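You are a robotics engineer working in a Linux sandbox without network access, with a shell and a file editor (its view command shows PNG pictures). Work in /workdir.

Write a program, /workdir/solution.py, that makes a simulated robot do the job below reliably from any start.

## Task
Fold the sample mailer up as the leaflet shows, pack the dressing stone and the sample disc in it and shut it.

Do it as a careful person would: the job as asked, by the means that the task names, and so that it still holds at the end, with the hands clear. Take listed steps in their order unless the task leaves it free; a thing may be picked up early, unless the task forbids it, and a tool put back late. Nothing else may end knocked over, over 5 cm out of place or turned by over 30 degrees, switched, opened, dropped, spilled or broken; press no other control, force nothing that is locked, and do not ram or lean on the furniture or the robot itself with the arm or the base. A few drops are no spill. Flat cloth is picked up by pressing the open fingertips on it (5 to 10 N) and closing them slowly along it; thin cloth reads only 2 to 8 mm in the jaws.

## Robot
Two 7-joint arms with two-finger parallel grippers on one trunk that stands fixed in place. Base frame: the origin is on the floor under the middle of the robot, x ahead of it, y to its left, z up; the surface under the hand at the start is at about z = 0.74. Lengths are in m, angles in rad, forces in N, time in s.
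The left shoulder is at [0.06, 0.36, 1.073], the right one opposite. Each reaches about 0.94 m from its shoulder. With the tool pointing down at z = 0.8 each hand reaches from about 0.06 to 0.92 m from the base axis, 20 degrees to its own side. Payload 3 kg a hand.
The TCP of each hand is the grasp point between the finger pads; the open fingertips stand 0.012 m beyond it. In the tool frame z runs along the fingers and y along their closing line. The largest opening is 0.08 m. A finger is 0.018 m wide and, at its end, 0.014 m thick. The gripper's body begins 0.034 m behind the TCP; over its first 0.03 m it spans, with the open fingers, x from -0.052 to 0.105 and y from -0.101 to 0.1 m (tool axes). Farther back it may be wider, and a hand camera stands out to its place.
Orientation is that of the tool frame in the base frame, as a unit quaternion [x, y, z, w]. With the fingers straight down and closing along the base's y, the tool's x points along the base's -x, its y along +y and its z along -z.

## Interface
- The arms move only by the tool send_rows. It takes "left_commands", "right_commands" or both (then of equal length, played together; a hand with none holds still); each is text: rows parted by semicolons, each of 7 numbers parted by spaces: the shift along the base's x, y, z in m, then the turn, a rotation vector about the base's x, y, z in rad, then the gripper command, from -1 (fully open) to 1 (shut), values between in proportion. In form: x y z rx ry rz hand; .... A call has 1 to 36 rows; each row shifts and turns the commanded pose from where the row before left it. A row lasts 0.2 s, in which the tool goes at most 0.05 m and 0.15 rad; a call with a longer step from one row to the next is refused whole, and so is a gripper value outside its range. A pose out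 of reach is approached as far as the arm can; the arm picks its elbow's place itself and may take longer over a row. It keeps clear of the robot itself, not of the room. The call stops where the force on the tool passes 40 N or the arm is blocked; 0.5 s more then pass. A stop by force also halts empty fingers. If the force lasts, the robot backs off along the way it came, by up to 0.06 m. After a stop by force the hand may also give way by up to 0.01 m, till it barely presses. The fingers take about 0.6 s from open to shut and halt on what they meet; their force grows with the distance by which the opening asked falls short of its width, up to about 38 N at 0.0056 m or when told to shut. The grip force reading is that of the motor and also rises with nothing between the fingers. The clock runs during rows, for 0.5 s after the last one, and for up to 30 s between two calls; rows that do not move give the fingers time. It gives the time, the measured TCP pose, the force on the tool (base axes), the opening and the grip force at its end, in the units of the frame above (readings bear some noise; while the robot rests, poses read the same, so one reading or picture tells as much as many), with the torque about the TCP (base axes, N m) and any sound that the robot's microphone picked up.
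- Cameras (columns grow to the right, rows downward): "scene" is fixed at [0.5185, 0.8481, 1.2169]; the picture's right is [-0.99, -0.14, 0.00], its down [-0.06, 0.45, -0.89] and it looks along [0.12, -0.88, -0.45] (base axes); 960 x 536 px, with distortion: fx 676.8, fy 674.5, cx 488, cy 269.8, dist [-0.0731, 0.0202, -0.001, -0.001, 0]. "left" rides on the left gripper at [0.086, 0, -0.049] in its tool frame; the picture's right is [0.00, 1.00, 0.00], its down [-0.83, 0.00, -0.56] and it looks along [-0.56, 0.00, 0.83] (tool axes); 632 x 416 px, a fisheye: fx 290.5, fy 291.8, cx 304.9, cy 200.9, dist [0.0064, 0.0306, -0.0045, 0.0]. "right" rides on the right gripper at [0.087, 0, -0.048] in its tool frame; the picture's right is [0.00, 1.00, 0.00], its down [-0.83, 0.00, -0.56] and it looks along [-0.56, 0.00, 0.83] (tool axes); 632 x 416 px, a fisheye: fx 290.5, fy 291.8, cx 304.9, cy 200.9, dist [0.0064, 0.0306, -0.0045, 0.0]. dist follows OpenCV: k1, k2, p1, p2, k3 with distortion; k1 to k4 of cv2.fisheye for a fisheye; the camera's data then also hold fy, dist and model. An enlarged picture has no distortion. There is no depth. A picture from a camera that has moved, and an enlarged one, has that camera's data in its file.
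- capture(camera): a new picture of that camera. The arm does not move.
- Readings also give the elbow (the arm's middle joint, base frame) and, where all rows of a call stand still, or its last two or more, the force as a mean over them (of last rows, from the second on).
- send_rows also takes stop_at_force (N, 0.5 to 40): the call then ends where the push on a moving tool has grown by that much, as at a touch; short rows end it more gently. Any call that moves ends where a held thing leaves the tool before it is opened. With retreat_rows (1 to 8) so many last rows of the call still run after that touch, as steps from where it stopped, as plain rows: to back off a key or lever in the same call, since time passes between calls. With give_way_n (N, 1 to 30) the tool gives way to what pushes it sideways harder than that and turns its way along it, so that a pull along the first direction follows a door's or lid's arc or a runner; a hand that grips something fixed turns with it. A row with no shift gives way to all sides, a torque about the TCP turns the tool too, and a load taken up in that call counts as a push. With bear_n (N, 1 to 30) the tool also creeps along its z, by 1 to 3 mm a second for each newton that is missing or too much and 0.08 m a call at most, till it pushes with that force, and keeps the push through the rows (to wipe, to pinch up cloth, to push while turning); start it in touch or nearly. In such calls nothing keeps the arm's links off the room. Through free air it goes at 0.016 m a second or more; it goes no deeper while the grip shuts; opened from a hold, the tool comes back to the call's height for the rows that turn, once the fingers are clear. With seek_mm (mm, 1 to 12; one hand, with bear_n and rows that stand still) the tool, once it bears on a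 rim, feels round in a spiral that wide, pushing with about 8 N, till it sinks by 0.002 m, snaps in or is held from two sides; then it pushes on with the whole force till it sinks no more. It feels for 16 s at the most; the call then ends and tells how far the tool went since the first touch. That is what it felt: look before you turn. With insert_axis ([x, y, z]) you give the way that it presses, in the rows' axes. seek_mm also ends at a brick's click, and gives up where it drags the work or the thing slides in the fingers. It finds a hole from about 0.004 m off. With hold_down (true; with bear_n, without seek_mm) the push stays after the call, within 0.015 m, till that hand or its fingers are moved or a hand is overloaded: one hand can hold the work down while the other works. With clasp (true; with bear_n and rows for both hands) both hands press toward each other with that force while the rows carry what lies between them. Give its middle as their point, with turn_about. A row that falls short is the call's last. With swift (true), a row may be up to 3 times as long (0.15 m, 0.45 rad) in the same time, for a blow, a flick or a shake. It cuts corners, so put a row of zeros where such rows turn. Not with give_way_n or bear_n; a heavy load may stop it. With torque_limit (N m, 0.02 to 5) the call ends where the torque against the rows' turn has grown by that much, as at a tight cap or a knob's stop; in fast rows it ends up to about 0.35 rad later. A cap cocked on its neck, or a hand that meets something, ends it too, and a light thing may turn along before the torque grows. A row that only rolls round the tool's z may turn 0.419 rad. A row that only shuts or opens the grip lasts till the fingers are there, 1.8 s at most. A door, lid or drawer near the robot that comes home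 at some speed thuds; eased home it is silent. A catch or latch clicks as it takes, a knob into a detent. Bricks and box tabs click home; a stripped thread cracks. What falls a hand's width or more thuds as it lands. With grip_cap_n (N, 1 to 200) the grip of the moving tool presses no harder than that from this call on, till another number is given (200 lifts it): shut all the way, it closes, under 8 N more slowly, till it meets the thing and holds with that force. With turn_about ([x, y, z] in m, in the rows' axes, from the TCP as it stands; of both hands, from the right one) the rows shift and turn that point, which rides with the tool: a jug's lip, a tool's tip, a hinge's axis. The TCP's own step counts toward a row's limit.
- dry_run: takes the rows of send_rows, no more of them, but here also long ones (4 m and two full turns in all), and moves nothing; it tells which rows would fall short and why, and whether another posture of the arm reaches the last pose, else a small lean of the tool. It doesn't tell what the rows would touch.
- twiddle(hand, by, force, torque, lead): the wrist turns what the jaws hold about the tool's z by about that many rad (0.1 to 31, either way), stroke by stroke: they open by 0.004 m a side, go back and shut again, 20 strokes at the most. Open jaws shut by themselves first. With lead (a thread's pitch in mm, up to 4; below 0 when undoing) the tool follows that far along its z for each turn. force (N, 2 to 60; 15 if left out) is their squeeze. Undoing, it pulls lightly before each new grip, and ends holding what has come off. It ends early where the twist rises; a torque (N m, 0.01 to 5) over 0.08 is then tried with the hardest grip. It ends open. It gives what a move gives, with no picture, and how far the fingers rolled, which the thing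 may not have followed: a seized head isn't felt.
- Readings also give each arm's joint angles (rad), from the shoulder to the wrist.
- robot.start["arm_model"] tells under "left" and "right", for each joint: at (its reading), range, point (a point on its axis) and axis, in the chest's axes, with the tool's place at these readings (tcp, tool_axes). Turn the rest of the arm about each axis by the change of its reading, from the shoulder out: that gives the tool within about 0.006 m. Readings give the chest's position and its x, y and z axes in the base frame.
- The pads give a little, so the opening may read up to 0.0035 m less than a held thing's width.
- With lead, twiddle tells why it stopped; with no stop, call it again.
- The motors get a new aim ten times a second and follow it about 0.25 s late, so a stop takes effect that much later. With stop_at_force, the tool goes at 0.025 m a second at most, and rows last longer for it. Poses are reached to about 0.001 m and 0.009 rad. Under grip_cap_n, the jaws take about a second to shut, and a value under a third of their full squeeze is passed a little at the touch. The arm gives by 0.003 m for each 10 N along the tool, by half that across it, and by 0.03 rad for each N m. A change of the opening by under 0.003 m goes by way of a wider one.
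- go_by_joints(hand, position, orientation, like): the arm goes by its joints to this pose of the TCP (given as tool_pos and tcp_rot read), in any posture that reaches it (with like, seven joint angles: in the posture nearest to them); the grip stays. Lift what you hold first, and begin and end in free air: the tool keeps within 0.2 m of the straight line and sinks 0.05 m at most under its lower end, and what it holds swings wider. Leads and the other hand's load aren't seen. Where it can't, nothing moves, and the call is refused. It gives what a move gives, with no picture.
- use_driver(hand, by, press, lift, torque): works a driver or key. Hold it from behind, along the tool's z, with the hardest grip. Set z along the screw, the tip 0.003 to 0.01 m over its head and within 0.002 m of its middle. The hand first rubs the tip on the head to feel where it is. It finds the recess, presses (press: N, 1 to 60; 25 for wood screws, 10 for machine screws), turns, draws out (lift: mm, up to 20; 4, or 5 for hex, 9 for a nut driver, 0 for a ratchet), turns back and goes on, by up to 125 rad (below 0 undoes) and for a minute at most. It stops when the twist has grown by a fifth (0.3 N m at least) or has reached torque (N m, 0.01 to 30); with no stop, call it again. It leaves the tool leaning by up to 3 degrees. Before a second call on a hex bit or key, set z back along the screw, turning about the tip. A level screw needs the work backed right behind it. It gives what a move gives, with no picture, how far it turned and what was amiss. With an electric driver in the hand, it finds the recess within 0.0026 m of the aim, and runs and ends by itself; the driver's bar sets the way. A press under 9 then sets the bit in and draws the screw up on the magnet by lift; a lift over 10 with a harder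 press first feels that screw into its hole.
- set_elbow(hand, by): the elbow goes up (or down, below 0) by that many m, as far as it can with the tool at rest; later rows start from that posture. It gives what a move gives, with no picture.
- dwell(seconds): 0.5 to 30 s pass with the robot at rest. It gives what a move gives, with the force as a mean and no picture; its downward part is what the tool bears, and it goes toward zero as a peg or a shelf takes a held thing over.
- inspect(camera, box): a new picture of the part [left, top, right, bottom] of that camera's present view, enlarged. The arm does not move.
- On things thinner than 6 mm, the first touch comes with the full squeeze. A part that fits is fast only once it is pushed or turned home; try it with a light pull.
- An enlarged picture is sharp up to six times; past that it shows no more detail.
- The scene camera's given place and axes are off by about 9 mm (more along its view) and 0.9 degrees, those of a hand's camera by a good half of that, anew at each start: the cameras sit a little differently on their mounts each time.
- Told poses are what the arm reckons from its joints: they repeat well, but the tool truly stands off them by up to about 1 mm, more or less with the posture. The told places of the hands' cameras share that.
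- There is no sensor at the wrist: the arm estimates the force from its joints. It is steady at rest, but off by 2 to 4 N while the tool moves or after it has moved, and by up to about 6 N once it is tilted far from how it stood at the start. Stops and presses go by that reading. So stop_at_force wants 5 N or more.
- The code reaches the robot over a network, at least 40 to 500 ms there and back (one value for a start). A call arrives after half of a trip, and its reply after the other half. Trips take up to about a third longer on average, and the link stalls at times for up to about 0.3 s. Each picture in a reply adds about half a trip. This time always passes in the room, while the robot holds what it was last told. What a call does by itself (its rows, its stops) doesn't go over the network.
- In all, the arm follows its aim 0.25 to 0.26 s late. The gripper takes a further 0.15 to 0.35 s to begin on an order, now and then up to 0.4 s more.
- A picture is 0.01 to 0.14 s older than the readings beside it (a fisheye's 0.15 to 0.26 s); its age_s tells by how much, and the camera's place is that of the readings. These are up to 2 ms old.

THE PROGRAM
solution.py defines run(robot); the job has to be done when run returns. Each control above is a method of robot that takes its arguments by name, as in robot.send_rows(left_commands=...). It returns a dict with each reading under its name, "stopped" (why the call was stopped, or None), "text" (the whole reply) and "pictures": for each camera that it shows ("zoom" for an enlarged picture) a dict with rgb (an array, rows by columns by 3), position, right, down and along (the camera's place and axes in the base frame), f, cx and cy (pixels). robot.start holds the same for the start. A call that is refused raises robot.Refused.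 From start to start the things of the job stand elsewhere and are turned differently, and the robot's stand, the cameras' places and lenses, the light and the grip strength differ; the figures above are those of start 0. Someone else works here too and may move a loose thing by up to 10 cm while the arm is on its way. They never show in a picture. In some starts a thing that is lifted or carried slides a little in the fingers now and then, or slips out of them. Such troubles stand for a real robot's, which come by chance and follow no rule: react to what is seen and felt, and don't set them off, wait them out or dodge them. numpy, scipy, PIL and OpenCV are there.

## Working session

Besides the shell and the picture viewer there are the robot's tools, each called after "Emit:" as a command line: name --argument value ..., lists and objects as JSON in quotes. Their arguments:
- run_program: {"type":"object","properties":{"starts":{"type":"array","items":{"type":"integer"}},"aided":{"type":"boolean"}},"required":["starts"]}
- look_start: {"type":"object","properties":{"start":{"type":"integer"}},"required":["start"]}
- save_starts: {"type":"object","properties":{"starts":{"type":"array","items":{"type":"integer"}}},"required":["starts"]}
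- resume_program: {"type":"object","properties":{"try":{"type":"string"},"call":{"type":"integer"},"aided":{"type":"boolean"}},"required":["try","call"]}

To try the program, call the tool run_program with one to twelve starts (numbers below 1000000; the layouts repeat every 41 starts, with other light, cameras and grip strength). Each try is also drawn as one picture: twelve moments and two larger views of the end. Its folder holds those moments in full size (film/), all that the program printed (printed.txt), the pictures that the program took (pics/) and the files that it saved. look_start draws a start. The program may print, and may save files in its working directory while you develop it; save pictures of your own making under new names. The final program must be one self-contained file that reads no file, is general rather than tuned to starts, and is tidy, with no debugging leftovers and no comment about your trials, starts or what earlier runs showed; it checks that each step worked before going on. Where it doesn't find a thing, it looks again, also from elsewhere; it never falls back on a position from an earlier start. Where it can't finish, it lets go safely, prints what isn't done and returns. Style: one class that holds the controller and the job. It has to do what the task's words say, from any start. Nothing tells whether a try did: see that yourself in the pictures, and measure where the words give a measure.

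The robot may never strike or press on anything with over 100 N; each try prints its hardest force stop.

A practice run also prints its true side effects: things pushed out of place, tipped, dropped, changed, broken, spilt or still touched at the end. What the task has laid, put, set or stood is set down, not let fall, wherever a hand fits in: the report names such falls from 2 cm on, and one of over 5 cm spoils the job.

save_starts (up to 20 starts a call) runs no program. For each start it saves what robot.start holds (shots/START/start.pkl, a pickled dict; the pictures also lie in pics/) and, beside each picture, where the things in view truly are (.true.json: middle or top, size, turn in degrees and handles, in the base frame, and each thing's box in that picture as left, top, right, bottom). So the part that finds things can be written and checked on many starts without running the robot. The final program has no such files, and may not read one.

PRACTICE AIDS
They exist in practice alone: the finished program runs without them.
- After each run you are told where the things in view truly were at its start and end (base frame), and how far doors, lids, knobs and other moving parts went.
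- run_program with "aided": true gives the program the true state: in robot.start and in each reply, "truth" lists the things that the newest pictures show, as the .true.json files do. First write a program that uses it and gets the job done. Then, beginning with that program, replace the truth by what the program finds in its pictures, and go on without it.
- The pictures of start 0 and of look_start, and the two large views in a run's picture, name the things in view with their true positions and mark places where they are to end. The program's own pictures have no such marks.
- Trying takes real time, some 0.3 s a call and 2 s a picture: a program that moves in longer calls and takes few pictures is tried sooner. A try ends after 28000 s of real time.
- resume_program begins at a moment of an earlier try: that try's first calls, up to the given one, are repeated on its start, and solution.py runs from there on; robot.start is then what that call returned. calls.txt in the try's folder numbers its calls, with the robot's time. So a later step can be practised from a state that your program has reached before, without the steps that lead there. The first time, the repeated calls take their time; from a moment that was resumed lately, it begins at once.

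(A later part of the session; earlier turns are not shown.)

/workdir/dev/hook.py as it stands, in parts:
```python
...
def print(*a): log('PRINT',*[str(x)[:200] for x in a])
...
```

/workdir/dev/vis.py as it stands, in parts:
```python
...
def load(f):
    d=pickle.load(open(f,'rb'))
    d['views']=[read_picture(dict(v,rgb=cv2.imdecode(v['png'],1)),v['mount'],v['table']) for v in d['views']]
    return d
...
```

```bash
cd /workdir && cat src/d_fold.py
```

```text
    # ------------------------------------------------------------------ holding and shifting the mailer

    def press_on(self, hand, place, pose, sag, slant=(0, 0, 0)):
        """Holds the mailer down with the fingertips."""
        if self.holds.get(hand) != place:
            self.release(*HANDS)
            self.rest(OTHER[hand])
            self.land({hand: pose}, slant=slant)
            self.holds[hand] = place
        self.bear_down(hand, sag)

    def press_flap(self, hand):
        """Holds the near side flap down. Coming at a slant from the lid's side, it also levels a tipped floor."""
        lean = np.interp(self.mailer["x"], (480, 600), (5, 15))
        self.press_on(hand, "flap", self.against((190, 0, -1.5), Z, (0, lean, 0), 0), 9,
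                      turn(Z, self.mailer["yaw"]) @ (0, 0.8, 0))
        if self.mailer["floor"] > 5:
            self.mailer["floor"] = 0
            self.look()

    def pinch_front(self, hand, lean):
        """Takes the end of the front wall between the fingers, with the hand leaning out over the side."""
        self.side = OUTWARD[hand]
        out = 25 * cos(self.mailer["front"])
        self.fly({hand: self.at((-62, -54 - out, 88), (180, -lean, 0), 50, (0, 0, 0))})
        self.move({hand: self.at((-57, -54 - out, 53), (180, -lean, 0), 50, (0, 0, 0))}, step=7)
        self.pinch(hand)
        self.holds[hand] = "front"
        x, y, _ = self.in_base((0, -out, 0))
        self.mailer.update(x=x, y=y, front=90)

    def hold_for(self, worker):
        """Frees a hand for work on its side of the box, while the other holds the box down by the front wall."""
        holder = OTHER[worker]
        self.side = OUTWARD[holder]
        if self.holds.get(holder) != "front":
            self.pinch_front(holder, 42)
            self.bear_down(holder)
            self.release(worker)
        else:
            self.bear_down(holder)

    def drag(self, hand, place, yaw):
        """Slides the mailer by its front wall to a new place and heading."""
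        self.release(*HANDS)
        self.rest(OTHER[hand])
        self.pinch_front(hand, 0)
        start, origin, path = self.aim[hand], self.in_base((0, 0, 0)), []
        swing, shift = wrap(yaw - self.mailer["yaw"]), vec(*place, 0) - origin
        for part in steps(0, 1, 1 / max(abs(swing) / 5, np.linalg.norm(shift) / 15, 1)):
            tcp = origin + part * shift + turn(Z, part * swing) @ (start[:3] - origin)
            lean = turn(Z, part * swing) @ (*start[4:6], 0)
            path.append(vec(*(tcp + 3 * Z), start[3] + part * swing, *lean[:2], 0))
        self.move({hand: path + [raised(path[-1], -3)]})
        self.mailer.update(x=place[0], y=place[1], yaw=yaw)
        self.release(hand)

    def plan_slide(self):
        """The stages of the flat blank on its way to the bench, and the inner corner that each hand pushes in."""
        plans, origin = [], self.in_base((0, 0, 0))[:2]
        for goal, s, far, order in itertools.product((0, 180), (1, -1), ((139.3, 55), (79.5, 216)), (1, -1)):
            swing, shift = wrap(goal - self.mailer["yaw"]), self.bench["flat"] - origin
            parts = steps(0, 1, 8 / (8 + np.linalg.norm(shift) + 3.5 * abs(swing)))
            way = [(*(origin + part * shift), self.mailer["yaw"] + part * swing) for part in parts]
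            corners = dict(zip(HANDS[::order], ((s * 139.3, -55, s, -1), (-s * far[0], far[1], -s, 1))))
            tips = {hand: np.array([in_corner(corners[hand], stage, 0, 0)[:2] for stage in way]) for hand in HANDS}
            stretch = max(np.linalg.norm(tips[hand] - SHOULDER[hand][:2], axis=1).max() for hand in HANDS)
            apart = (tips["left"] - tips["right"])[:, 1].min()
            room = min(self.room_at(tip) for hand in HANDS for tip in tips[hand])
            plans.append((min(790 - stretch, (apart - 120) / 2, 2 * room - 40, 50) - abs(swing) / 10, way, corners))
        return max(plans, key=lambda plan: plan[0])[1:]

    def room_at(self, place):
        return self.room[tuple(np.clip(np.int32((place[:2] - MAP[0, 0, :2]) / CELL), 0, np.int32(self.room.shape) - 1))]

    def lay_across(self):
        """Slides the flat blank between two fingertips till its lid points to the left or right."""
        def tips(stages, slack, heights):
            return {hand: [in_corner(corners[hand], stage, slack, heights[hand]) for stage in stages] for hand in HANDS}

        way, corners = self.plan_slide()
        self.fly({hand: in_corner(corners[hand], way[0], 6, 68.5) for hand in HANDS})
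        views = self.pictures(HANDS)
        if misfit(views, self.mailer) > 0.05:
            raise Setback("the blank is no longer where it was seen")
        self.land({hand: in_corner(corners[hand], way[0], 6, -1.5) for hand in HANDS}, 40)
        skim = {hand: max(self.measured(hand)[2] - TIP, -0.5) + 1.3 for hand in HANDS}
        self.move(tips(way[:1] * 2, 6, skim), step=3)
        self.move(tips(way[:1] + way, 1.5, skim))
        self.move(tips(way[-1:], 6, skim))
        self.mailer.update(zip(("x", "y", "yaw"), way[-1]))

    def lies_across(self):
        return np.abs(self.in_mailer(self.bench["flat"])).max() < 14 and abs(wrap(self.mailer["yaw"], 0, 180)) < 7

    # ------------------------------------------------------------------ the front and back walls

    def facing(self, wall):
        """The hand on this wall's side of a blank that lies across, and the other hand."""
        self.side = -1 if cos(self.mailer["yaw"]) > 0 else 1
        return HANDS[::self.side if wall == "front" else -self.side]

    def catch_edge(self, hand, tip, length):
        """Presses a fingertip against the edge of the flat blank. Tells how far out and how high it then aims."""
        def push():
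            return self.give(hand) @ (tip(1, 0) - tip(0, 0))[:3]

        self.land({hand: tip(length + 7, -1.5)})
        table, wanted = self.give(hand)[2] - 1.5, min(4.1 + 0.6 * self.retries, 5.5)
        self.move({hand: tip(length + 7, table + 0.9)}, step=1.2)
        for out in steps(length + 2.5, length - 9.5, 1.5):
            self.move({hand: tip(out, table + 0.9)}, step=2)
            if push() > 0.6:
                break
        out += 1.7 * push()
        radius = out - 1.35 * wanted
        self.move({hand: [tip(out + 0.8, table + 0.9), tip(out + 0.8, table - 1), tip(radius, table - 1)]}, step=1.2)
        if push() < wanted - 0.35:
            radius -= 1.5 * (wanted - push())
            self.move({hand: tip(radius, table - 1)}, step=1.2)
        return radius, table

    def tip_floor(self, worker, holder, hold):
        """Swings the floor up by the front wall's edge, against the back wall that is held down."""
        def tip(out, z):
            lean = np.interp(np.arctan2(z, out) / RAD, (14, 45, 82), (1, -22, -28))
            return self.at((30, 54 - out, z), (180, 0, lean), OPEN, (0, OPEN / 2 + PAD, TIP))

        length, start = 168.4, self.mailer["back"] + 0.36 * self.mailer["front"] - 4
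        if start < 1:
            start, (radius, table) = 0, self.catch_edge(worker, tip, length)
        else:
            radius, table = length - 6, 0
            self.reach_in(worker, tip(length + 10, radius * sin(start)))
        arc = [a for a in (0.5, 1, 2, 3.5, 5, 7.5, 10, *steps(12, 20, 2.5), *steps(22, 82, 3)) if a > start]
        self.move({worker: [tip(radius * cos(a), table + radius * sin(a)) for a in (start, *arc)],
                   holder: [hold(a) for a in (start, *arc)]}, step=10)
        self.wait(4)
        self.move({worker: [tip(*np.interp(a, (35, 50), (length + 15, radius)) * vec(cos(a), sin(a)))
                            for a in steps(80, 35, 5)]})
        self.mailer["back"] = 39

    def crease_walls(self):
        """Tips the floor up so that the front wall stands free, then takes that wall and turns it upright."""
        def hold(floor):
            lean, relief = blend([(14, 3, 0), (30, 9, 0.5), (50, 18, 3.5), (82, 34, 5)], floor)
            return self.at((30, 79, sunk + relief), (90, 0, lean), 0, (8, 0, TIP))

        def astride(floor, wall, width=0):
            point = vec(30, 54 - 108 * cos(floor) - 44 * cos(wall), 1.5 + 108 * sin(floor) + 44 * sin(wall))
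            return self.at(point, (0, 0, wall - 90), width, (0, 0, 0))

        worker, holder = self.facing("front")
        sunk = 1.5
        self.press_on(holder, "back", hold(0), 7.5)
        sunk += (self.aim[holder] - hold(0))[2]
        if self.mailer["back"] < 32:
            self.tip_floor(worker, holder, hold)
        else:
            self.move({holder: [hold(a) for a in steps(14, 70, 4)]})
        self.mailer["floor"] = self.mailer["back"]
        self.look(TIPPED)
        floor, wall = self.mailer["floor"], self.mailer["floor"] + self.mailer["front"]
        if floor < 31:
            raise Setback("the floor did not stay up")
        self.reach_in(worker, astride(floor, wall, OPEN), back=45)
        self.pinch(worker)
        self.release(holder)
        self.rest(holder)
        self.move({worker: [astride(floor * (1 - part), wall + (90 - wall) * part) for part in steps(0, 1, 0.05)]})
        self.move({worker: [astride(0, a) for a in steps(90, 66, 6)]})
        self.let_go(worker)

    def raise_front(self):
        """Presses the front wall well past upright, so that it stays up."""
        def push(angle):
            radius, lean = blend([(90, 51, 1.5), (150, 50, -4)], angle)
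            return self.at((45, -53 - radius * cos(angle) - 1.5 * sin(angle), 2.5 + radius * sin(angle)),
                           (180, -15, lean), OPEN, (5, OPEN / 2 + PAD, TIP))

        worker, holder = self.facing("front")
        self.press_flap(holder)
        self.reach_in(worker, push(30) + np.r_[turn(Z, self.mailer["yaw"]) @ (0, -16, 0), 0, 0, 0, 0], back=40)
        self.move({worker: [push(a) for a in (*steps(30, 125, 8), *steps(129, 154, 2.5))]})
        self.wait(10)
        self.move({worker: [push(a) for a in steps(145, 72, 8)]})
        self.mailer.update({"left front ear": -13, "right front ear": -13})
        self.release(holder)

    def raise_back(self):
        """Swings the lid up and presses the back wall well past upright, so that it stays up."""
        def push(angle):
            radius, lean = blend([(30, 203, 60), (88, 195, 48), (122, 62, 35), (150, 57, 20)], angle)
            point = (18, 54 + radius * cos(angle) + 1.5 * sin(angle), 1.5 + radius * sin(angle) - 1.5 * cos(angle))
            return self.at(point, (90, 0, lean), 0, (-8.5, 0, TIP))

        worker, holder = self.facing("back")
        start = min(self.mailer["back"], 85) - 8
        self.press_flap(holder)
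        self.reach_in(worker, push(start), back=45)
        self.move({worker: [push(a) for a in (*steps(start, 88, 5), *steps(91, 122, 3), *steps(126, 152.5, 2))]})
        self.wait(12)
        self.move({worker: [push(a) for a in steps(145, 72, 4)]})
        self.move({worker: self.shifted(worker, back=60)}, step=20)
        self.mailer.update({"back": 87, "left back ear": -13, "right back ear": -13})
        self.release(holder)

    # ------------------------------------------------------------------ the ears and the sides

    def fold_ear(self, hand, wall):
        """Sweeps an ear inward, far past square, so that it stays about square."""
        sweep = {"back": [(-24, 45, 40, 372, 37, -3), (-8, 43, 37, 354, 39, -2), (15, 41, 30, 330, 40, -2),
                          (40, 41, 30, 315, 35, -2), (65, 40, 30, 300, 35, -5), (95, 39, 30, 285, 33, -10),
                          (125, 38, 30, 275, 33, -8), (160, 37, 30, 270, 33, -8)],
                 "front": [(-35, 42, 30, 265, 40, -8), (-15, 39, 30, 265, 40, -8), (160, 37, 30, 272, 35, 12)]}[wall]

        def push(angle):
            out, up, *tool = blend(sweep, angle)
            ear = f"right {wall} ear"
            angles = {"front": 90, "back": np.interp(angle, (0, 90, 160), (84, 83, 66)), ear: angle}
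            return self.behind(ear, (90 + out, (54 + up) * (1 if wall == "back" else -1)), angles, tool)

        start = max(self.mailer[f"{hand} {wall} ear"] - 30, sweep[0][0], -30)
        self.reach_in(hand, push(start), None if wall == "back" else 110)
        self.move({hand: [push(a) for a in (*steps(start, 90, 9), *steps(100, 140, 8), *steps(144, 158, 4))]})
        self.wait(5)
        self.move({hand: [push(a) for a in steps(150, 72, 12)]})
        self.move({hand: self.shifted(hand, (0, 0, 20), back=45)}, step=25)
        self.mailer[f"{hand} {wall} ear"] = 93

    def fold_ears(self, hand):
        self.hold_for(hand)
        for wall in ("back", "front"):
            if self.mailer[f"{hand} {wall} ear"] < 76:
                self.fold_ear(hand, wall)

    def stand_back(self, hand):
        """Pushes a wing of the lid forward, which brings the back wall upright."""
        def push(angle, u=115):
            return self.at((u, 54 + 115 * cos(angle), 115 * sin(angle)), (0, 48, 0), 0)

        self.hold_for(hand)
        start = max(self.mailer["back"] - 26, 25)
        self.fly({hand: push(start, 170)})
        self.move({hand: push(start)}, step=25)
        self.move({hand: [push(a) for a in (*steps(start, 84, 4.5), *steps(80, 68, 4))] + [push(68, 175)]})

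    def raise_side(self, hand, tip):
        """Lifts the box to get a finger against the end of a side flap, and swings the flap upright."""
        holder = OTHER[hand]
        held, pivot = raised(self.aim[holder], self.give(holder)[2] - 1.5), self.in_base((0, -54, 0))
        lifts = []
        for height in (0, 1.5, 3, 5, 8, 11, 14, 17, 19):
            swing = turn(turn(Z, self.mailer["yaw"]) @ X, min(height / 3, 6))
            place = pivot + swing @ (held[:3] - pivot) + height * Z
            lifts.append(vec(*place, *tool_angles(swing @ tool_axes(*held[3:6])), 0))
        self.reach_in(hand, tip(145, 4), back=25)
        self.move({holder: lifts})
        self.move({hand: tip(134, 3)})
        edge = self.feel(hand, [tip(out, 3) for out in (126, 123, 120, 117)])
        self.move({hand: tip(123 + edge, 3), holder: lifts[::-1]})
        self.bear_down(holder, 8)
        path = []
        for angle in (*steps(7, 30, 3), *steps(35, 68, 6), *steps(72, 89, 4)):
            radius, lean = blend([(6, 123.7 + edge, 0), (14, 124 + edge, 5), (30, 125 + edge, 20),
                                  (68, 125 + edge, 20), (89, 109, 20)], angle)
            path.append(tip(radius * cos(angle), 2 + radius * sin(angle), lean, 12))
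        self.move({hand: path})

    def roll_side(self, hand):
        """Raises a side flap, curls it over the ears, and squeezes it till its tabs click home."""
        width = 58

        def tip(out, z, lean=0.0, depth=0.0):
            return self.at((93.3 + out, -28, z), (270, lean, 0), width, (0, width / 2 + PAD, TIP - depth))

        def astride(z, lean=0.0, opening=width):
            return self.at((88, -28, z), (270, lean, 0), opening)

        def hug(angle, lean, opening):
            point = (95 + 48 * cos(angle), -28, 48 * sin(angle))
            return self.at(point, (270, lean, 0), opening, (0, -opening / 2, TIP))

        if self.mailer["back"] < 81:
            self.stand_back(hand)
        self.hold_for(hand)
        self.bear_down(OTHER[hand], 8)
        outer, clicks = self.mailer[hand + " outer"], self.clicks
        if self.mailer[hand + " top"] + self.mailer[hand + " inner"] > 60:
            self.reach_in(hand, hug(outer - 14, 35, 70))
            self.move({hand: [hug(a, 35, 70) for a in steps(outer - 14, 88, 5)] + [hug(88, 30, 36), hug(88, 0, 36)]})
        else:
            if outer < 10:
                self.raise_side(hand, tip)
            else:
                self.reach_in(hand, tip(140, 112 * sin(outer) - 10, 20))
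                self.move({hand: [tip(109 * cos(a), 109 * sin(a), 20, 12) for a in steps(outer, 89, 4)]}, step=10)
            self.move({hand: [tip(*np.interp(a, (90, 165), (36, 47)) * vec(cos(a), sin(a)) + (0, 62.5), 18)
                              for a in (*steps(88, 125, 6), *steps(132, 165, 8))]})
            self.move({hand: astride(52, 10)}, step=4)
        self.move({hand: [astride(38), astride(20)]}, step=4)
        self.bear_down(OTHER[hand], 3.5)
        for height in (15, 13, 12, 12, 11, 11):
            with self.stops_allowed_near({hand: astride(20)}, 11):
                self.grip(hand, 0)
                self.grip(hand, 12.6)
                self.move({hand: astride(height, 0, 12.6)}, step=1.2)
            if self.clicks > clicks + 1:
                break
        if self.clicks > clicks:
            self.latched.add(hand)
            self.mailer.update({hand + " outer": 90, hand + " top": 81, hand + " inner": 98})
        with self.stops_allowed_near({hand: astride(20)}, 11):
            self.move({hand: astride(20, 0, 12.6)}, step=3)
        self.grip(hand, 26)
        self.move({hand: self.shifted(hand, back=60)}, step=25)

    def side_latched(self, hand):
        """Whether the tabs were heard to click home. If not, it measures how far the side has sprung back."""
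        curls = [(a, 0, 0) for a in range(0, 60, 5)] + [(a, 52, 63) for a in range(30, 75, 5)] + [(88, 70, 102)]
        states = [dict(zip((hand + " outer", hand + " top", hand + " inner"), curl)) for curl in curls]
        self.look(*[] if hand in self.latched else [states])
        return hand in self.latched
```

```bash
cd /workdir && cat src/e_items.py src/f_shut.py src/g_run.py; cat final.sh mk.sh sum.sh seg.sh
```

```text
    # ------------------------------------------------------------------ the stone and the disc

    def over_item(self, name, place, heading):
        """The pose that grips an item lying at this place, with the camera about on this side."""
        heading = wrap(place[2], heading, 180) if name == "stone" else heading
        return vec(*place[:2], TIP + 5, heading, 0, 0, 60 if name == "stone" else OPEN)

    def pick(self, name):
        """Looks at an item from just above it, grips it and lifts it off the table."""
        hand = ITEM_HAND[name]
        for _ in range(4):
            expected = self.over_item(name, self.items[name], 125 * OUTWARD[hand])
            self.fly({hand: raised(expected, 50)})
            if not self.spot(name, self.pictures([hand]), expected):
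                self.search(name)
                continue
            grasp = self.over_item(name, self.items[name], expected[3])
            if np.abs(grasp - expected)[:4].max() < 10:
                break
        else:
            raise Setback(f"the {name} was not where it had been seen")
        self.move({hand: [raised(grasp, height) for height in (35, 22, 16, 11, 7, 3, 0)]})
        if self.grip(hand, 0) < 12:
            raise Setback(f"the fingers missed the {name}")
        self.carried = name
        self.move({hand: raised(self.aim[hand], 15)}, step=8)

    def drop_off(self):
        hand = ITEM_HAND[self.carried]
        self.carried = None
        self.grip(hand, self.measured(hand)[6] + 5.5)
        self.move({hand: raised(self.aim[hand], 70)}, step=15)

    def set_down(self, place):
        """Takes the carried item to a place on the table."""
        hand = ITEM_HAND[self.carried]
        if self.measured(hand)[6] < 12:
            self.carried = None
            raise Setback("the item slipped out of the fingers")
        self.move({hand: np.r_[place[:2], self.aim[hand][2:]]}, step=25)
        self.move({hand: np.r_[place[:2], TIP + 6, self.aim[hand][3:]]}, step=6)
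        self.items[self.carried][:2] = place[:2]
        self.drop_off()

    def parking(self, name, spare=0.0):
        """The place nearest to an item that is clear of the work."""
        stages = [{**self.mailer, "x": x, "y": y, "yaw": yaw} for x, y, yaw in self.plan_slide()[0][::4]]
        swept = np.vstack([rims(stage)[0][::3, :2] for stage in stages])
        outward = MAP[..., 1] * OUTWARD[ITEM_HAND[name]]
        places = MAP[(self.room > 50 + spare) & (outward > 435 + spare) & (outward < 640 - spare)
                     & (MAP[..., 0] < 700 - spare)][:, :2]
        for place in places[np.argsort(np.linalg.norm(places - self.items[name][:2], axis=1))]:
            if np.linalg.norm(swept - place, axis=1).min() > 80 + spare:
                return place
        raise Setback(f"there is no room for the {name} beside the work")

    def parked(self, name):
        return name in self.items and np.linalg.norm(self.parking(name) - self.items[name][:2]) < 2 * CELL

    def park(self):
        """Puts the items aside, out of the way of the folding."""
        for name, hand in ITEM_HAND.items():
            if name not in self.items:
                self.search(name)
            if not self.parked(name):
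                self.rest(OTHER[hand])
                self.pick(name)
                self.set_down(self.parking(name, 20))

    def pack(self, name):
        """Lays an item in the box, clear of where the wings and the tuck flap go."""
        hand = ITEM_HAND[name]
        gap = np.linalg.norm(rims(self.mailer)[0][:, :2] - self.items[name][:2], axis=1).min()
        if gap < 115:
            self.drag(OTHER[hand], self.in_base((OUTWARD[hand] * (135 - gap), 0, 0))[:2], -90)
            self.look()
        if name == "stone":
            self.hold_for(hand)
            goal = self.at((25, 2, 20.5), (37, 0, 0), 0)
        else:
            self.release(*HANDS)
            self.look()
            self.rest(OTHER[hand])
            self.side = 1
            goal = self.at((-27, 20, 21.5), (270, 0, 0), 0)
        self.pick(name)
        beside = np.r_[goal[0], goal[1] + 185 * OUTWARD[hand], self.aim[hand][2], goal[3:]]
        self.move({hand: [beside, np.r_[beside[:2], goal[2] + 60, goal[3:]], raised(goal, 60)]}, step=30)
        self.move({hand: goal}, step=7)
        self.drop_off()

    def packed(self, name):
        """Looks for the item in the box, and then on the table."""
        middle = self.in_base((0, 0, 20))
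        if not self.spot(name, self.view_from({ITEM_HAND[name]: middle}, 100, 72, 290), middle, base=3):
            self.search(name)
        self.rest(ITEM_HAND[name])
        return (np.abs(self.in_mailer(self.items[name])) < (80, 50)).all()

    # ------------------------------------------------------------------ the lid

    def lid_slope(self):
        """0 with the lid laid back level, 90 with it upright, 180 with it shut."""
        return self.mailer["back"] + self.mailer["lid"]

    def on_lid(self, slope, u, along, above=0.0):
        """The point that far along the lid from its hinge and above its inner side, with the lid at this slope."""
        hinge = vec(u, 54 + 61 * cos(self.mailer["back"]), 1.5 + 61 * sin(self.mailer["back"]))
        return hinge + turn(X, slope) @ (0, along, above)

    def open_lid(self):
        """Takes the lid by its tuck flap and lays it back, which creases the flap too."""
        def astride(slope, bend, width=0):
            point = self.on_lid(slope, 35, 104.6 + 32 * cos(bend), 32 * sin(bend))
            return self.at(point, (0, 0, 90 - slope - bend), width, (0, 0, 0))

        self.hold_for("right")
        slope, bend = self.lid_slope(), self.mailer["tuck"]
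        self.reach_in("right", astride(slope, bend, 64), back=50)
        self.pinch("right")
        self.mailer["back"] = 83
        self.move({"right": [astride(slope, a) for a in steps(bend, max(bend, 25), 4)]
                   + [astride(a, np.interp(a, (-22, slope), (112, max(bend, 25)))) for a in steps(slope, -22, 5)]})
        self.wait(6)
        self.move({"right": [astride(a, np.interp(a, (-22, 14), (112, 68))) for a in steps(-22, 14, 7)]})
        self.let_go("right")
        self.mailer.update(back=85, lid=-64, tuck=64)

    def fold_wing(self, hand):
        """Bends a wing of the laid-back lid up, then presses it far past square, so that it stays about square."""
        def astride(angle, width=0):
            tool = tool_angles(turn(X, slope) @ tool_axes(270, 90 - angle, 0))
            return self.at(self.on_lid(slope, 82 + 36 * cos(angle), 66, 36 * sin(angle)), tool, width, (0, 0, 0))

        def push(angle):
            angles = {"back": 83, "lid": np.interp(angle, (95, 145), (slope, -34)) - 83, "right wing": angle}
            return self.behind("right wing", (122, 188), angles, (270, np.interp(angle, (50, 100), (42, 25)), 0))

        self.hold_for(hand)
        slope, start = self.lid_slope(), max(self.mailer[hand + " wing"], 26)
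        self.reach_in(hand, astride(start, 66), 150, 45)
        self.pinch(hand)
        self.move({hand: [astride(a) for a in (*steps(start, 105, 7), *steps(98, 60, 7))]})
        self.grip(hand, OPEN)
        self.move({hand: [push(a) for a in (*steps(55, 100, 9), *steps(105, 147 if start < 70 else 156, 4))]}, step=12)
        self.wait(5)
        self.move({hand: [push(a) for a in steps(140, 72, 8)]})
        self.move({hand: self.shifted(hand, (0, 0, 20), back=45)}, step=25)

    def press_rim(self):
        self.side = 1
        self.press_on("left", "rim", self.at((-92.5, -25, 62.5), (180, -50, 0), 0, (8.5, 0, TIP)), 7)

    def raise_lid(self):
        """Swings the lid over the box till its wings are inside."""
        def push(slope, u=None):
            depth, lean = blend([(45, 73, 58), (90, 66, 55)], slope)
            return self.against(self.on_lid(slope, (u or depth) + 5, 84, -1.5), turn(X, slope) @ -Z, (0, lean, 0), 1, 0)

        self.release(*HANDS)
        self.look()
        self.press_rim()
        start = self.lid_slope() - 8
        self.fly({"right": push(start, 110)})
        self.move({"right": push(start)}, step=12)
        self.move({"right": [push(a) for a in steps(start, 156, 5)]})
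        self.wait(4)
        self.move({"right": [push(a) for a in steps(150, 102, 7)] + [push(102, 130)]}, step=20)
        self.mailer.update(back=90, lid=18)

    def tuck_in(self):
        """Straddles the ridge between lid and tuck flap, steers the flap into the box and presses the lid shut."""
        width = 52

        def astride(slope, bend, down):
            front = self.on_lid(slope, 0, 104.6 + down * cos(bend) + 1.5 * sin(bend), down * sin(bend) - 1.5 * cos(bend))
            roll = slope - 180 + np.arcsin((down * sin(bend) - 1.5 * cos(bend) + 1.5) / width) / RAD
            return self.at(front, (0, 0, -roll), width, (0, width / 2, TIP))

        def follow(stages):
            self.move({"right": [astride(*stage) for first, last in zip(stages, stages[1:])
                                 for stage in np.linspace(first, last, 7)[1:]]})

        self.press_rim()
        slope, bend = self.lid_slope(), self.mailer["tuck"]
        bending = [(slope - 5, bend, 41), (max(slope, 120), bend, 41), (max(slope, 130), 88, 42)]
        shutting = [(158, 106, 26), (165, 98, 14), (173, 92, 4), (180, 90, -1.5), (181.7, 90, -1.5)]
        if slope < 155:
            self.reach_in("right", astride(*bending[0]), back=40)
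            for bend in (111.5, 115, 119):
                follow(bending + [(139, bend - 2, 42), (149, bend, 40), (156, bend - 2, 30), shutting[0]])
                if self.give("right")[2] < 5:
                    break
                bending = [shutting[0], (149, 106, 38)]
            else:
                raise Setback("the tuck flap caught on the rim")
        else:
            shutting = [(slope - 3, 90, -1.5), (slope / 2 + 90, 90, -1.5), *shutting[-2:]]
            self.reach_in("right", astride(*shutting[0]), back=30)
        self.release("left")
        follow(shutting)
        self.wait(12)
        self.move({"right": raised(self.aim["right"], 15)}, step=3)
        self.mailer.update(lid=90, tuck=90)

    def lid_shut(self):
        """Looks across the box from low down on both sides, where a lid that is ajar stands out against the table."""
        if self.lid_slope() > 150:
            views = self.view_from(dict.fromkeys(HANDS, self.in_base((0, 0, 60))), 90, 17, 300)
            self.mailer = fit_mailer(views, self.mailer, [LID_AJAR])
        return self.lid_slope() > 176

    # ------------------------------------------------------------------ the whole job

    def plan(self):
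        """The steps: what each is for, what does it, the states it may leave, and the test that it worked."""
        def past(angle, *panels):
            return lambda: all(self.mailer[panel] > angle for panel in panels)

        yield "survey the table", self.survey, None, lambda: self.room is not None
        yield "put the items aside", self.park, [], lambda: all(map(self.parked, ITEM_HAND))
        yield "lay the blank across", self.lay_across, [], self.lies_across
        yield "crease the walls", self.crease_walls, [TIPPED, span("front", 0, 68)], past(25, "front")
        yield "raise the front wall", self.raise_front, [TIPPED, span("front", 20, 100)], past(76, "front")
        yield "raise the back wall", self.raise_back, [TIPPED], past(78, "back")
        yield ("turn the mailer to face the robot",
               lambda: self.drag(self.facing("back")[0], self.bench["box"], -90), [],
               lambda: abs(wrap(self.mailer["yaw"] + 90)) < 8 and abs(self.in_mailer(self.bench["box"])).max() < 25)
        for hand in ("right", "left"):
            ears = [hand + " back ear", hand + " front ear"]
            yield f"fold the {hand} ears in", partial(self.fold_ears, hand), [BACK, *ears], past(76, *ears)
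        yield "stand the back wall up", partial(self.stand_back, "left"), [BACK], past(81, "back")
        for hand in ("left", "right"):
            yield f"roll the {hand} side over", partial(self.roll_side, hand), None, partial(self.side_latched, hand)
        yield "lay the lid back", self.open_lid, [LID_OPEN], lambda: self.lid_slope() < 35 and self.mailer["tuck"] > 45
        for name in ITEM_HAND:
            yield f"pack the {name}", partial(self.pack, name), [], partial(self.packed, name)
        for hand in HANDS:
            wing = hand + " wing"
            yield f"fold the {wing} in", partial(self.fold_wing, hand), [wing], past(81, wing)
        yield "raise the lid", self.raise_lid, [span("lid", -80, 60)], lambda: self.lid_slope() > 95
        yield "shut the lid", self.tuck_in, [LID_OPEN + LID_AJAR], self.lid_shut

    def attempt(self, action):
        """Runs an action. After a setback it takes the hands away and returns None."""
        try:
            return bool(action())
        except Setback as setback:
            print("Setback:", setback)
            self.withdraw()
            return None

    def carry_out(self, action, choices, worked):
        """Does a step, and does it again while the pictures show that it has not worked."""
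        def check():
            if choices is not None:
                self.look(*choices)
            return worked()

        for self.retries in range(5):
            self.attempt(self.unwind)
            self.attempt(action)
            done = self.attempt(check)
            if done is None:
                done = self.attempt(check)
            if done is not False:
                return bool(done)
        return False

    def run(self):
        plan = list(self.plan())
        while plan and self.carry_out(*plan[0][1:]):
            plan.pop(0)
        self.attempt(lambda: self.release(*HANDS))
        self.attempt(lambda: self.rest(*HANDS))
        print("Not done: " + "; ".join(step[0] for step in plan) if plan else "The mailer is folded, packed and shut.")


#!/bin/bash
cd /workdir; (cat src/*.py; echo "def run(robot):"; echo "    MailerJob(robot).run()") > solution.py; python3 -m py_compile solution.py; wc -l solution.py
#!/bin/bash
# usage: mk.sh [runs/X/Scall_step.pkl] <<< "python body using j"   (dev build)
cd /workdir; (cat src/*.py dev/hook.py; echo "def run(robot):"; echo "    global TRUTH"; echo "    j=Dev(Spy(robot))"
[ -n "$1" ] && python3 -c "
import sys,re,pickle,numpy as np
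f='$1'; c,i=re.findall(r'S(\d+)_(\d+)',f)[0]; d=pickle.load(open(f,'rb'))
if int(i)>2: d['room']=np.ones((2,2))
print('    j.restore(%r,%s,%s)'%(pickle.dumps(d).hex(),i,c))"
echo "    try:"; sed 's/^/        /'; echo "    except Exception: log('CRASH',traceback.format_exc()[-900:])") > solution.py; python3 -m py_compile solution.py
#!/bin/bash
# summary of newest (or given) run
cd /workdir; date +%T; n=${1:-$(ls -d runs/* | tail -1 | cut -c6-8)}
for d in runs/${n}_*; do echo "== $d steps: $(grep STEP $d/log.txt | cut -c6-7 | uniq -c | awk '{if($1>1)printf "%sx%s ",$2,$1; l=$2} END{print "last " l}') unw $(grep -c JOINTS $d/log.txt)"; grep -E "PRINT|TEXT|OFF|LOWELB|REFUSED|Error:" $d/log.txt | grep -v "heard: click\|roll_side.*OFF\|PRINT Setback: stopped" | sed -E 's/ d=\[.*(TEXT|OFF)/ \1/; s/\(the readings.*//; s/, approached as far as the arm can//' | cut -c1-200 | head -8; done
#!/bin/bash
# usage: seg.sh run_start from to  (step numbers)
sed -n "/STEP $2/,/STEP $3/p" /workdir/runs/$1/log.txt | grep -v "fly t=[0-9]*$" | grep -v "File\|PRINT" | sed -E 's/(act|check)\.[a-z_]*\.?//; s/ +/ /g' | cut -c1-${4:-160}
```

```bash
cd /workdir && ls shots | tr '\n' ' '; ls shots/5000 shots/5000/pics; cat shots/5000/pics/*scene*.true.json | head -c 1500
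```

```text
0 1 10 11 12 13 14 15 16 17 18 19 2 20 21 22 23 24 25 26 27 28 29 3 30 31 32 33 34 35 36 37 38 39 4 40 41 42 43 44 45 5 5000 5001 5002 5003 5004 5005 5006 5007 5008 5009 5010 5011 5012 5013 5014 5015 5016 5017 5018 5019 5020 5021 5022 5023 5024 5025 5026 5027 5028 5029 5030 5031 5032 5033 5034 5035 5036 5037 5038 5039 6 7 8 9 shots/5000:
pics
start.pkl

shots/5000/pics:
000_left.json
000_left.png
000_left.true.json
000_right.json
000_right.png
000_right.true.json
000_scene.json
000_scene.png
000_scene.true.json
```

```bash
cd /workdir && cat > /tmp/far.py <<'E'
import json,glob,numpy as np
rows=[]
for s in range(41):
    th={}
    for f in glob.glob(f'shots/{s}/pics/*.true.json'):
        for t in json.load(open(f))['things']: th[t['name']]=t
    o=[]
    for n,sh in (('dressing stone',-360),('sample disc',360)):
        if n in th:
            c=np.array(th[n]['centre'])*1000
            o.append((int(np.hypot(c[0]-60,c[1]-sh)),int(c[0]),int(c[1]),th[n]['yaw']))
    rows.append((max(x[0] for x in o),s,o))
for r in sorted(rows,reverse=True)[:14]: print(r)
E
python3 /tmp/far.py; sed -n 1,40p dev/model.py | cut -c1-200; ls runs/063_start70 runs/063_start70/pics
```

```text
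(764, 29, [(764, 824, -355, -138.0), (619, 666, 231, -96.0)])
(728, 11, [(476, 536, -388, -155.0), (728, 773, 209, 150.0)])
(710, 32, [(710, 770, -335, 152.0), (645, 684, 195, 62.0)])
(709, 33, [(487, 541, -441, -133.0), (709, 718, 94, -13.0)])
(699, 16, [(524, 575, -263, 28.0), (699, 755, 285, 93.0)])
(686, 18, [(641, 699, -306, -46.0), (686, 714, 152, 100.0)])
(684, 10, [(372, 429, -310, -151.0), (684, 737, 260, -10.0)])
(674, 31, [(674, 730, -441, 174.0), (443, 501, 313, -148.0)])
(671, 27, [(671, 719, -231, -115.0), (500, 560, 341, 66.0)])
(666, 21, [(591, 651, -390, -148.0), (666, 720, 269, 35.0)])
(654, 1, [(588, 648, -346, -166.0), (654, 704, 242, -60.0)])
(651, 34, [(651, 711, -345, 153.0), (453, 465, 157, 111.0)])
(633, 9, [(503, 554, -455, 103.0), (633, 675, 206, 87.0)])
(619, 23, [(500, 552, -452, 147.0), (619, 610, 74, -94.0)])
import sys; sys.path.insert(0,'dev')
from lib import *
from scipy.spatial import ConvexHull
def blank():
    P={}
    def add(name,parent,at,out,pts): P[name]=(parent,A(*at,1.5),np.cross(A(*out,0),Z),np.array(pts,float))
    def sym(half): return half+[(-u,v) for u,v in half[::-1]]
    add('base',None,(0,0),(1,0),sym([(93.3,-54),(93.3,54)]))
    add('front','base',(0,-54),(0,-1),sym([(90,-114.4),(90,-54)]))
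    add('back','base',(0,54),(0,1),sym([(90,54),(90,115)]))
    add('lid','back',(0,115),(0,1),sym([(83,115),(83,219.6)]))
    add('tuck','lid',(0,219.6),(0,1),sym([(79.5,219.6),(79.5,254),(77,264),(69.5,271.5),(59.5,274)]))
    for s in(1,-1):
        m=lambda pts:[(s*u,v) for u,v in pts][::s]
        for w,f in(('front',-1),('back',1)):
            add((w+' ear',s),w,(s*90,0),(s,0),m([(90+d,f*(54+a)) for d,a in[(0,2.5),(49.3,6.5),(49.3,43),(24,57),(0,58.5)]][::f]))
        add(('outer',s),'base',(s*93.3,0),(s,0),m([(93.3,-55),(154.3,-55),(154.3,55),(93.3,55)]))
        add(('top',s),('outer',s),(s*154.3,0),(s,0),m([(154.3,-51),(161.1,-51),(161.1,51),(154.3,51)]))
        add(('inner',s),('top',s),(s*161.1,0),(s,0),m([(161.1,-51),(220.5,-48),(220.5,48),(161.1,51)]))
        add(('wing',s),'lid',(s*82,0),(s,0),m([(82+d,115+a) for a,d in[(3.5,0),(4.5,9),(9,19),(16,28),(26,38),(36,46),(47,53),(82,53),(99,3),(99,0)]]))
    return P
PAN=blank()
def place(q):
    T={None:(np.eye(3),np.zeros(3))}
    for n,(par,at,ax,_) in PAN.items():
        R,t=T[par]; r=rot(ax,q.get(n,0)); T[n]=(R@r,t+R@(at-r@at))
    return T
def samples(poly,st=4):
    pts=[a+(b-a)*t for a,b in zip(poly,np.roll(poly,-1,0)) for t in np.linspace(0,1,int(np.linalg.norm(b-a)/2.5)+2)]
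    lo,hi=poly.min(0),poly.max(0)
    pts+=[A(u,v) for u in np.arange(lo[0],hi[0],st) for v in np.arange(lo[1],hi[1],st) if cv2.pointPolygonTest(poly.astype('f4'),(u,v),False)>0]
    return np.c_[np.array(pts),np.full(len(pts),1.5)]
SM={n:samples(p[3]) for n,p in PAN.items()}
def cloud(q,names=None,skip=()):
    T=place(q); return np.vstack([SM[n]@T[n][0].T+T[n][1] for n in (names or PAN) if n not in skip])
def hull(v):
    v=np.array([(x,y,12-h) for x,y,h in v],float); e=np.unique(np.round(ConvexHull(v).equations,5),axis=0); return v,e
def prism(xh,y0,y1): return hull([(x,y,h) for x,h in xh for y in(y0,y1)])
PAD=prism([(-5,0),(5,0),(9,4),(-9,4),(9,18),(-9,18)],0,13.5)
FIN=hull([(x,y,h) for x in(-10,10) for y,h in[(3,18),(14,18),(25,35),(25,46),(3,46)]])
runs/063_start70:
L01_survey.pkl
L02_spot.pkl
L03_spot.pkl
L04_01putitemsaside.pkl
L05_01putitemsaside.pkl
L06_01putitemsaside.pkl
L07_01putitemsaside.pkl
S0_0.pkl
S16_1.pkl
S31_1.pkl
S40_1.pkl
S49_1.pkl
S58_1.pkl
calls.txt
film
film.png
joints.txt
log.txt
pics
printed.txt
solution.py

runs/063_start70/pics:
000_left.json
000_left.png
000_right.json
000_right.png
000_scene.json
000_scene.png
003_left.json
003_left.png
005_right.json
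005_right.png
008_left.json
008_left.png
009_right.json
009_right.png
014_left.json
014_left.png
015_right.json
015_right.png
019_left.json
019_left.png
020_right.json
020_right.png
025_right.json
025_right.png
029_right.json
029_right.png
038_left.json
038_left.png
039_right.json
039_right.png
050_left.json
050_left.png
051_right.json
051_right.png
062_left.json
062_left.png
063_right.json
063_right.png
073_left.json
073_left.png
074_right.json
074_right.png
```

```bash
cd /workdir && sed -n 40,60p dev/model.py | cut -c1-260; cat runs/063_start70/log.txt | cut -c1-180 | head -30
```

```text
FIN=hull([(x,y,h) for x in(-10,10) for y,h in[(3,18),(14,18),(25,35),(25,46),(3,46)]])
cyl=lambda r,h0,h1,x0=0:hull([(x0+r*np.cos(a),r*np.sin(a),h) for a in np.arange(12)*np.pi/6 for h in(h0,h1)])
BODY=[prism([(-15,46),(15,46),(-25,60),(25,60),(-31,75),(31,75),(-31,112),(31,112)],-100,100),prism([(-54,57),(0,57),(0,97),(-54,97)],-15,15),
 prism([(100,61),(113,83),(92,97),(78,75)],-22,22),prism([(92,97),(85,86),(30,115),(30,130)],-15,15),cyl(45,112,300),prism([(-70,140),(0,140),(0,200),(-70,200)],-30,30)]
def sdf(e,P): return (P@e[:,:3].T+e[:,3]).max(1)
def clear(p,R,o,P,pad=(1,-1)):
    "clearance of points P from the hand with TCP p; pad: which pads count"
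    Q=(P-p)@R; Q=Q[np.abs(Q[:,1])<135]
    if not len(Q): return 40
    c=[sdf(e,Q).min() for v,e in BODY]
    for f in(1,-1):
        F=Q*A(1,f,1)-A(0,o/2,0); c.append(sdf(FIN[1],F).min())
        if f in pad: c.append(sdf(PAD[1],F).min())
    return min(c)
def verts(p,R,o):
    return [v@R.T+p for v in [v for v,e in BODY]+[(v+A(0,o/2,0))*A(1,f,1) for v in(FIN[0],PAD[0]) for f in(1,-1)]]
def skin(p,R,o):
    out=[]
    for v in verts(p,R,o):
        for s in ConvexHull(v).simplices:
            for i in range(3):
STEP 00surveytable #0
#1 act.survey.overview.view_from.fly t=3
#5 act.survey.overview.view_from.fly t=8
#9 act.survey.view_from.fly t=14
#13 act.survey.view_from.fly t=20
SPOT stone True [ 823. -355.   43.] ([0.824, -0.355, 0.748], -138.0)
SPOT disc True [666. 230.   0.] ([0.666, 0.231, 0.748], -96.0)
LOOK1 survey #16 [ 655.  -153.4  127.7] d=[ 0.6 -0.2] 0.1
{'left': array([ 2.1,  0.5, -4.4,  0.4, -0.1,  0.1]), 'right': array([ 3.4, -2.9,  9. ,  0.1,  0.4, -0.2])} {'flat': array([645.,   0.]), 'box': array([560.,   0.])} {'stone': arra
STEP 01putitemsaside #16
#17 act.park.rest.fly t=44
#18 act.park.pick.fly t=47
SPOT stone False [ 823. -355.   43.] ([0.897, -0.385, 0.748], -149.0)
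#21 act.park.pick.search.overview.view_from.fly t=52
SPOT stone True [ 894. -384.   30.] ([0.897, -0.385, 0.748], -149.0)
#24 act.park.pick.fly t=63 TEXT ['right hand out of reach, approached as far as the arm can: row 11 (row 11: the arm is stretched; short by 0.029 m and 0.0 rad)']
PRINT Setback: a pose was out of reach
#25 withdraw t=64 d=[ 0.7 -0.5] 0.0
#26 withdraw t=66 d=[ 0.7 -0.5] 0.0
#27 withdraw t=67 d=[ 0.7 -0.5] 0.0
#28 check.look.view_from.fly t=70
LOOK4 01putitemsaside 0.004 #31 [ 655.2 -153.9  127.7] d=[ 1.1 -0.5] 0.0 tuck=4/-0
STEP 01putitemsaside #31
#32 act.park.rest.fly t=77
#33 act.park.pick.fly t=80 TEXT ['right hand out of reach, approached as far as the arm can: row 10 (row 10: the arm is stretched; short by 0.03 m and 0.0 rad)']
PRINT Setback: a pose was out of reach
#34 withdraw t=82 d=[ 1.2 -0.7] 0.0
#35 withdraw t=83 d=[ 1.2 -0.7] 0.0
#36 withdraw t=86 d=[ 1.2 -0.7] 0.0
#37 check.look.view_from.fly t=89
```

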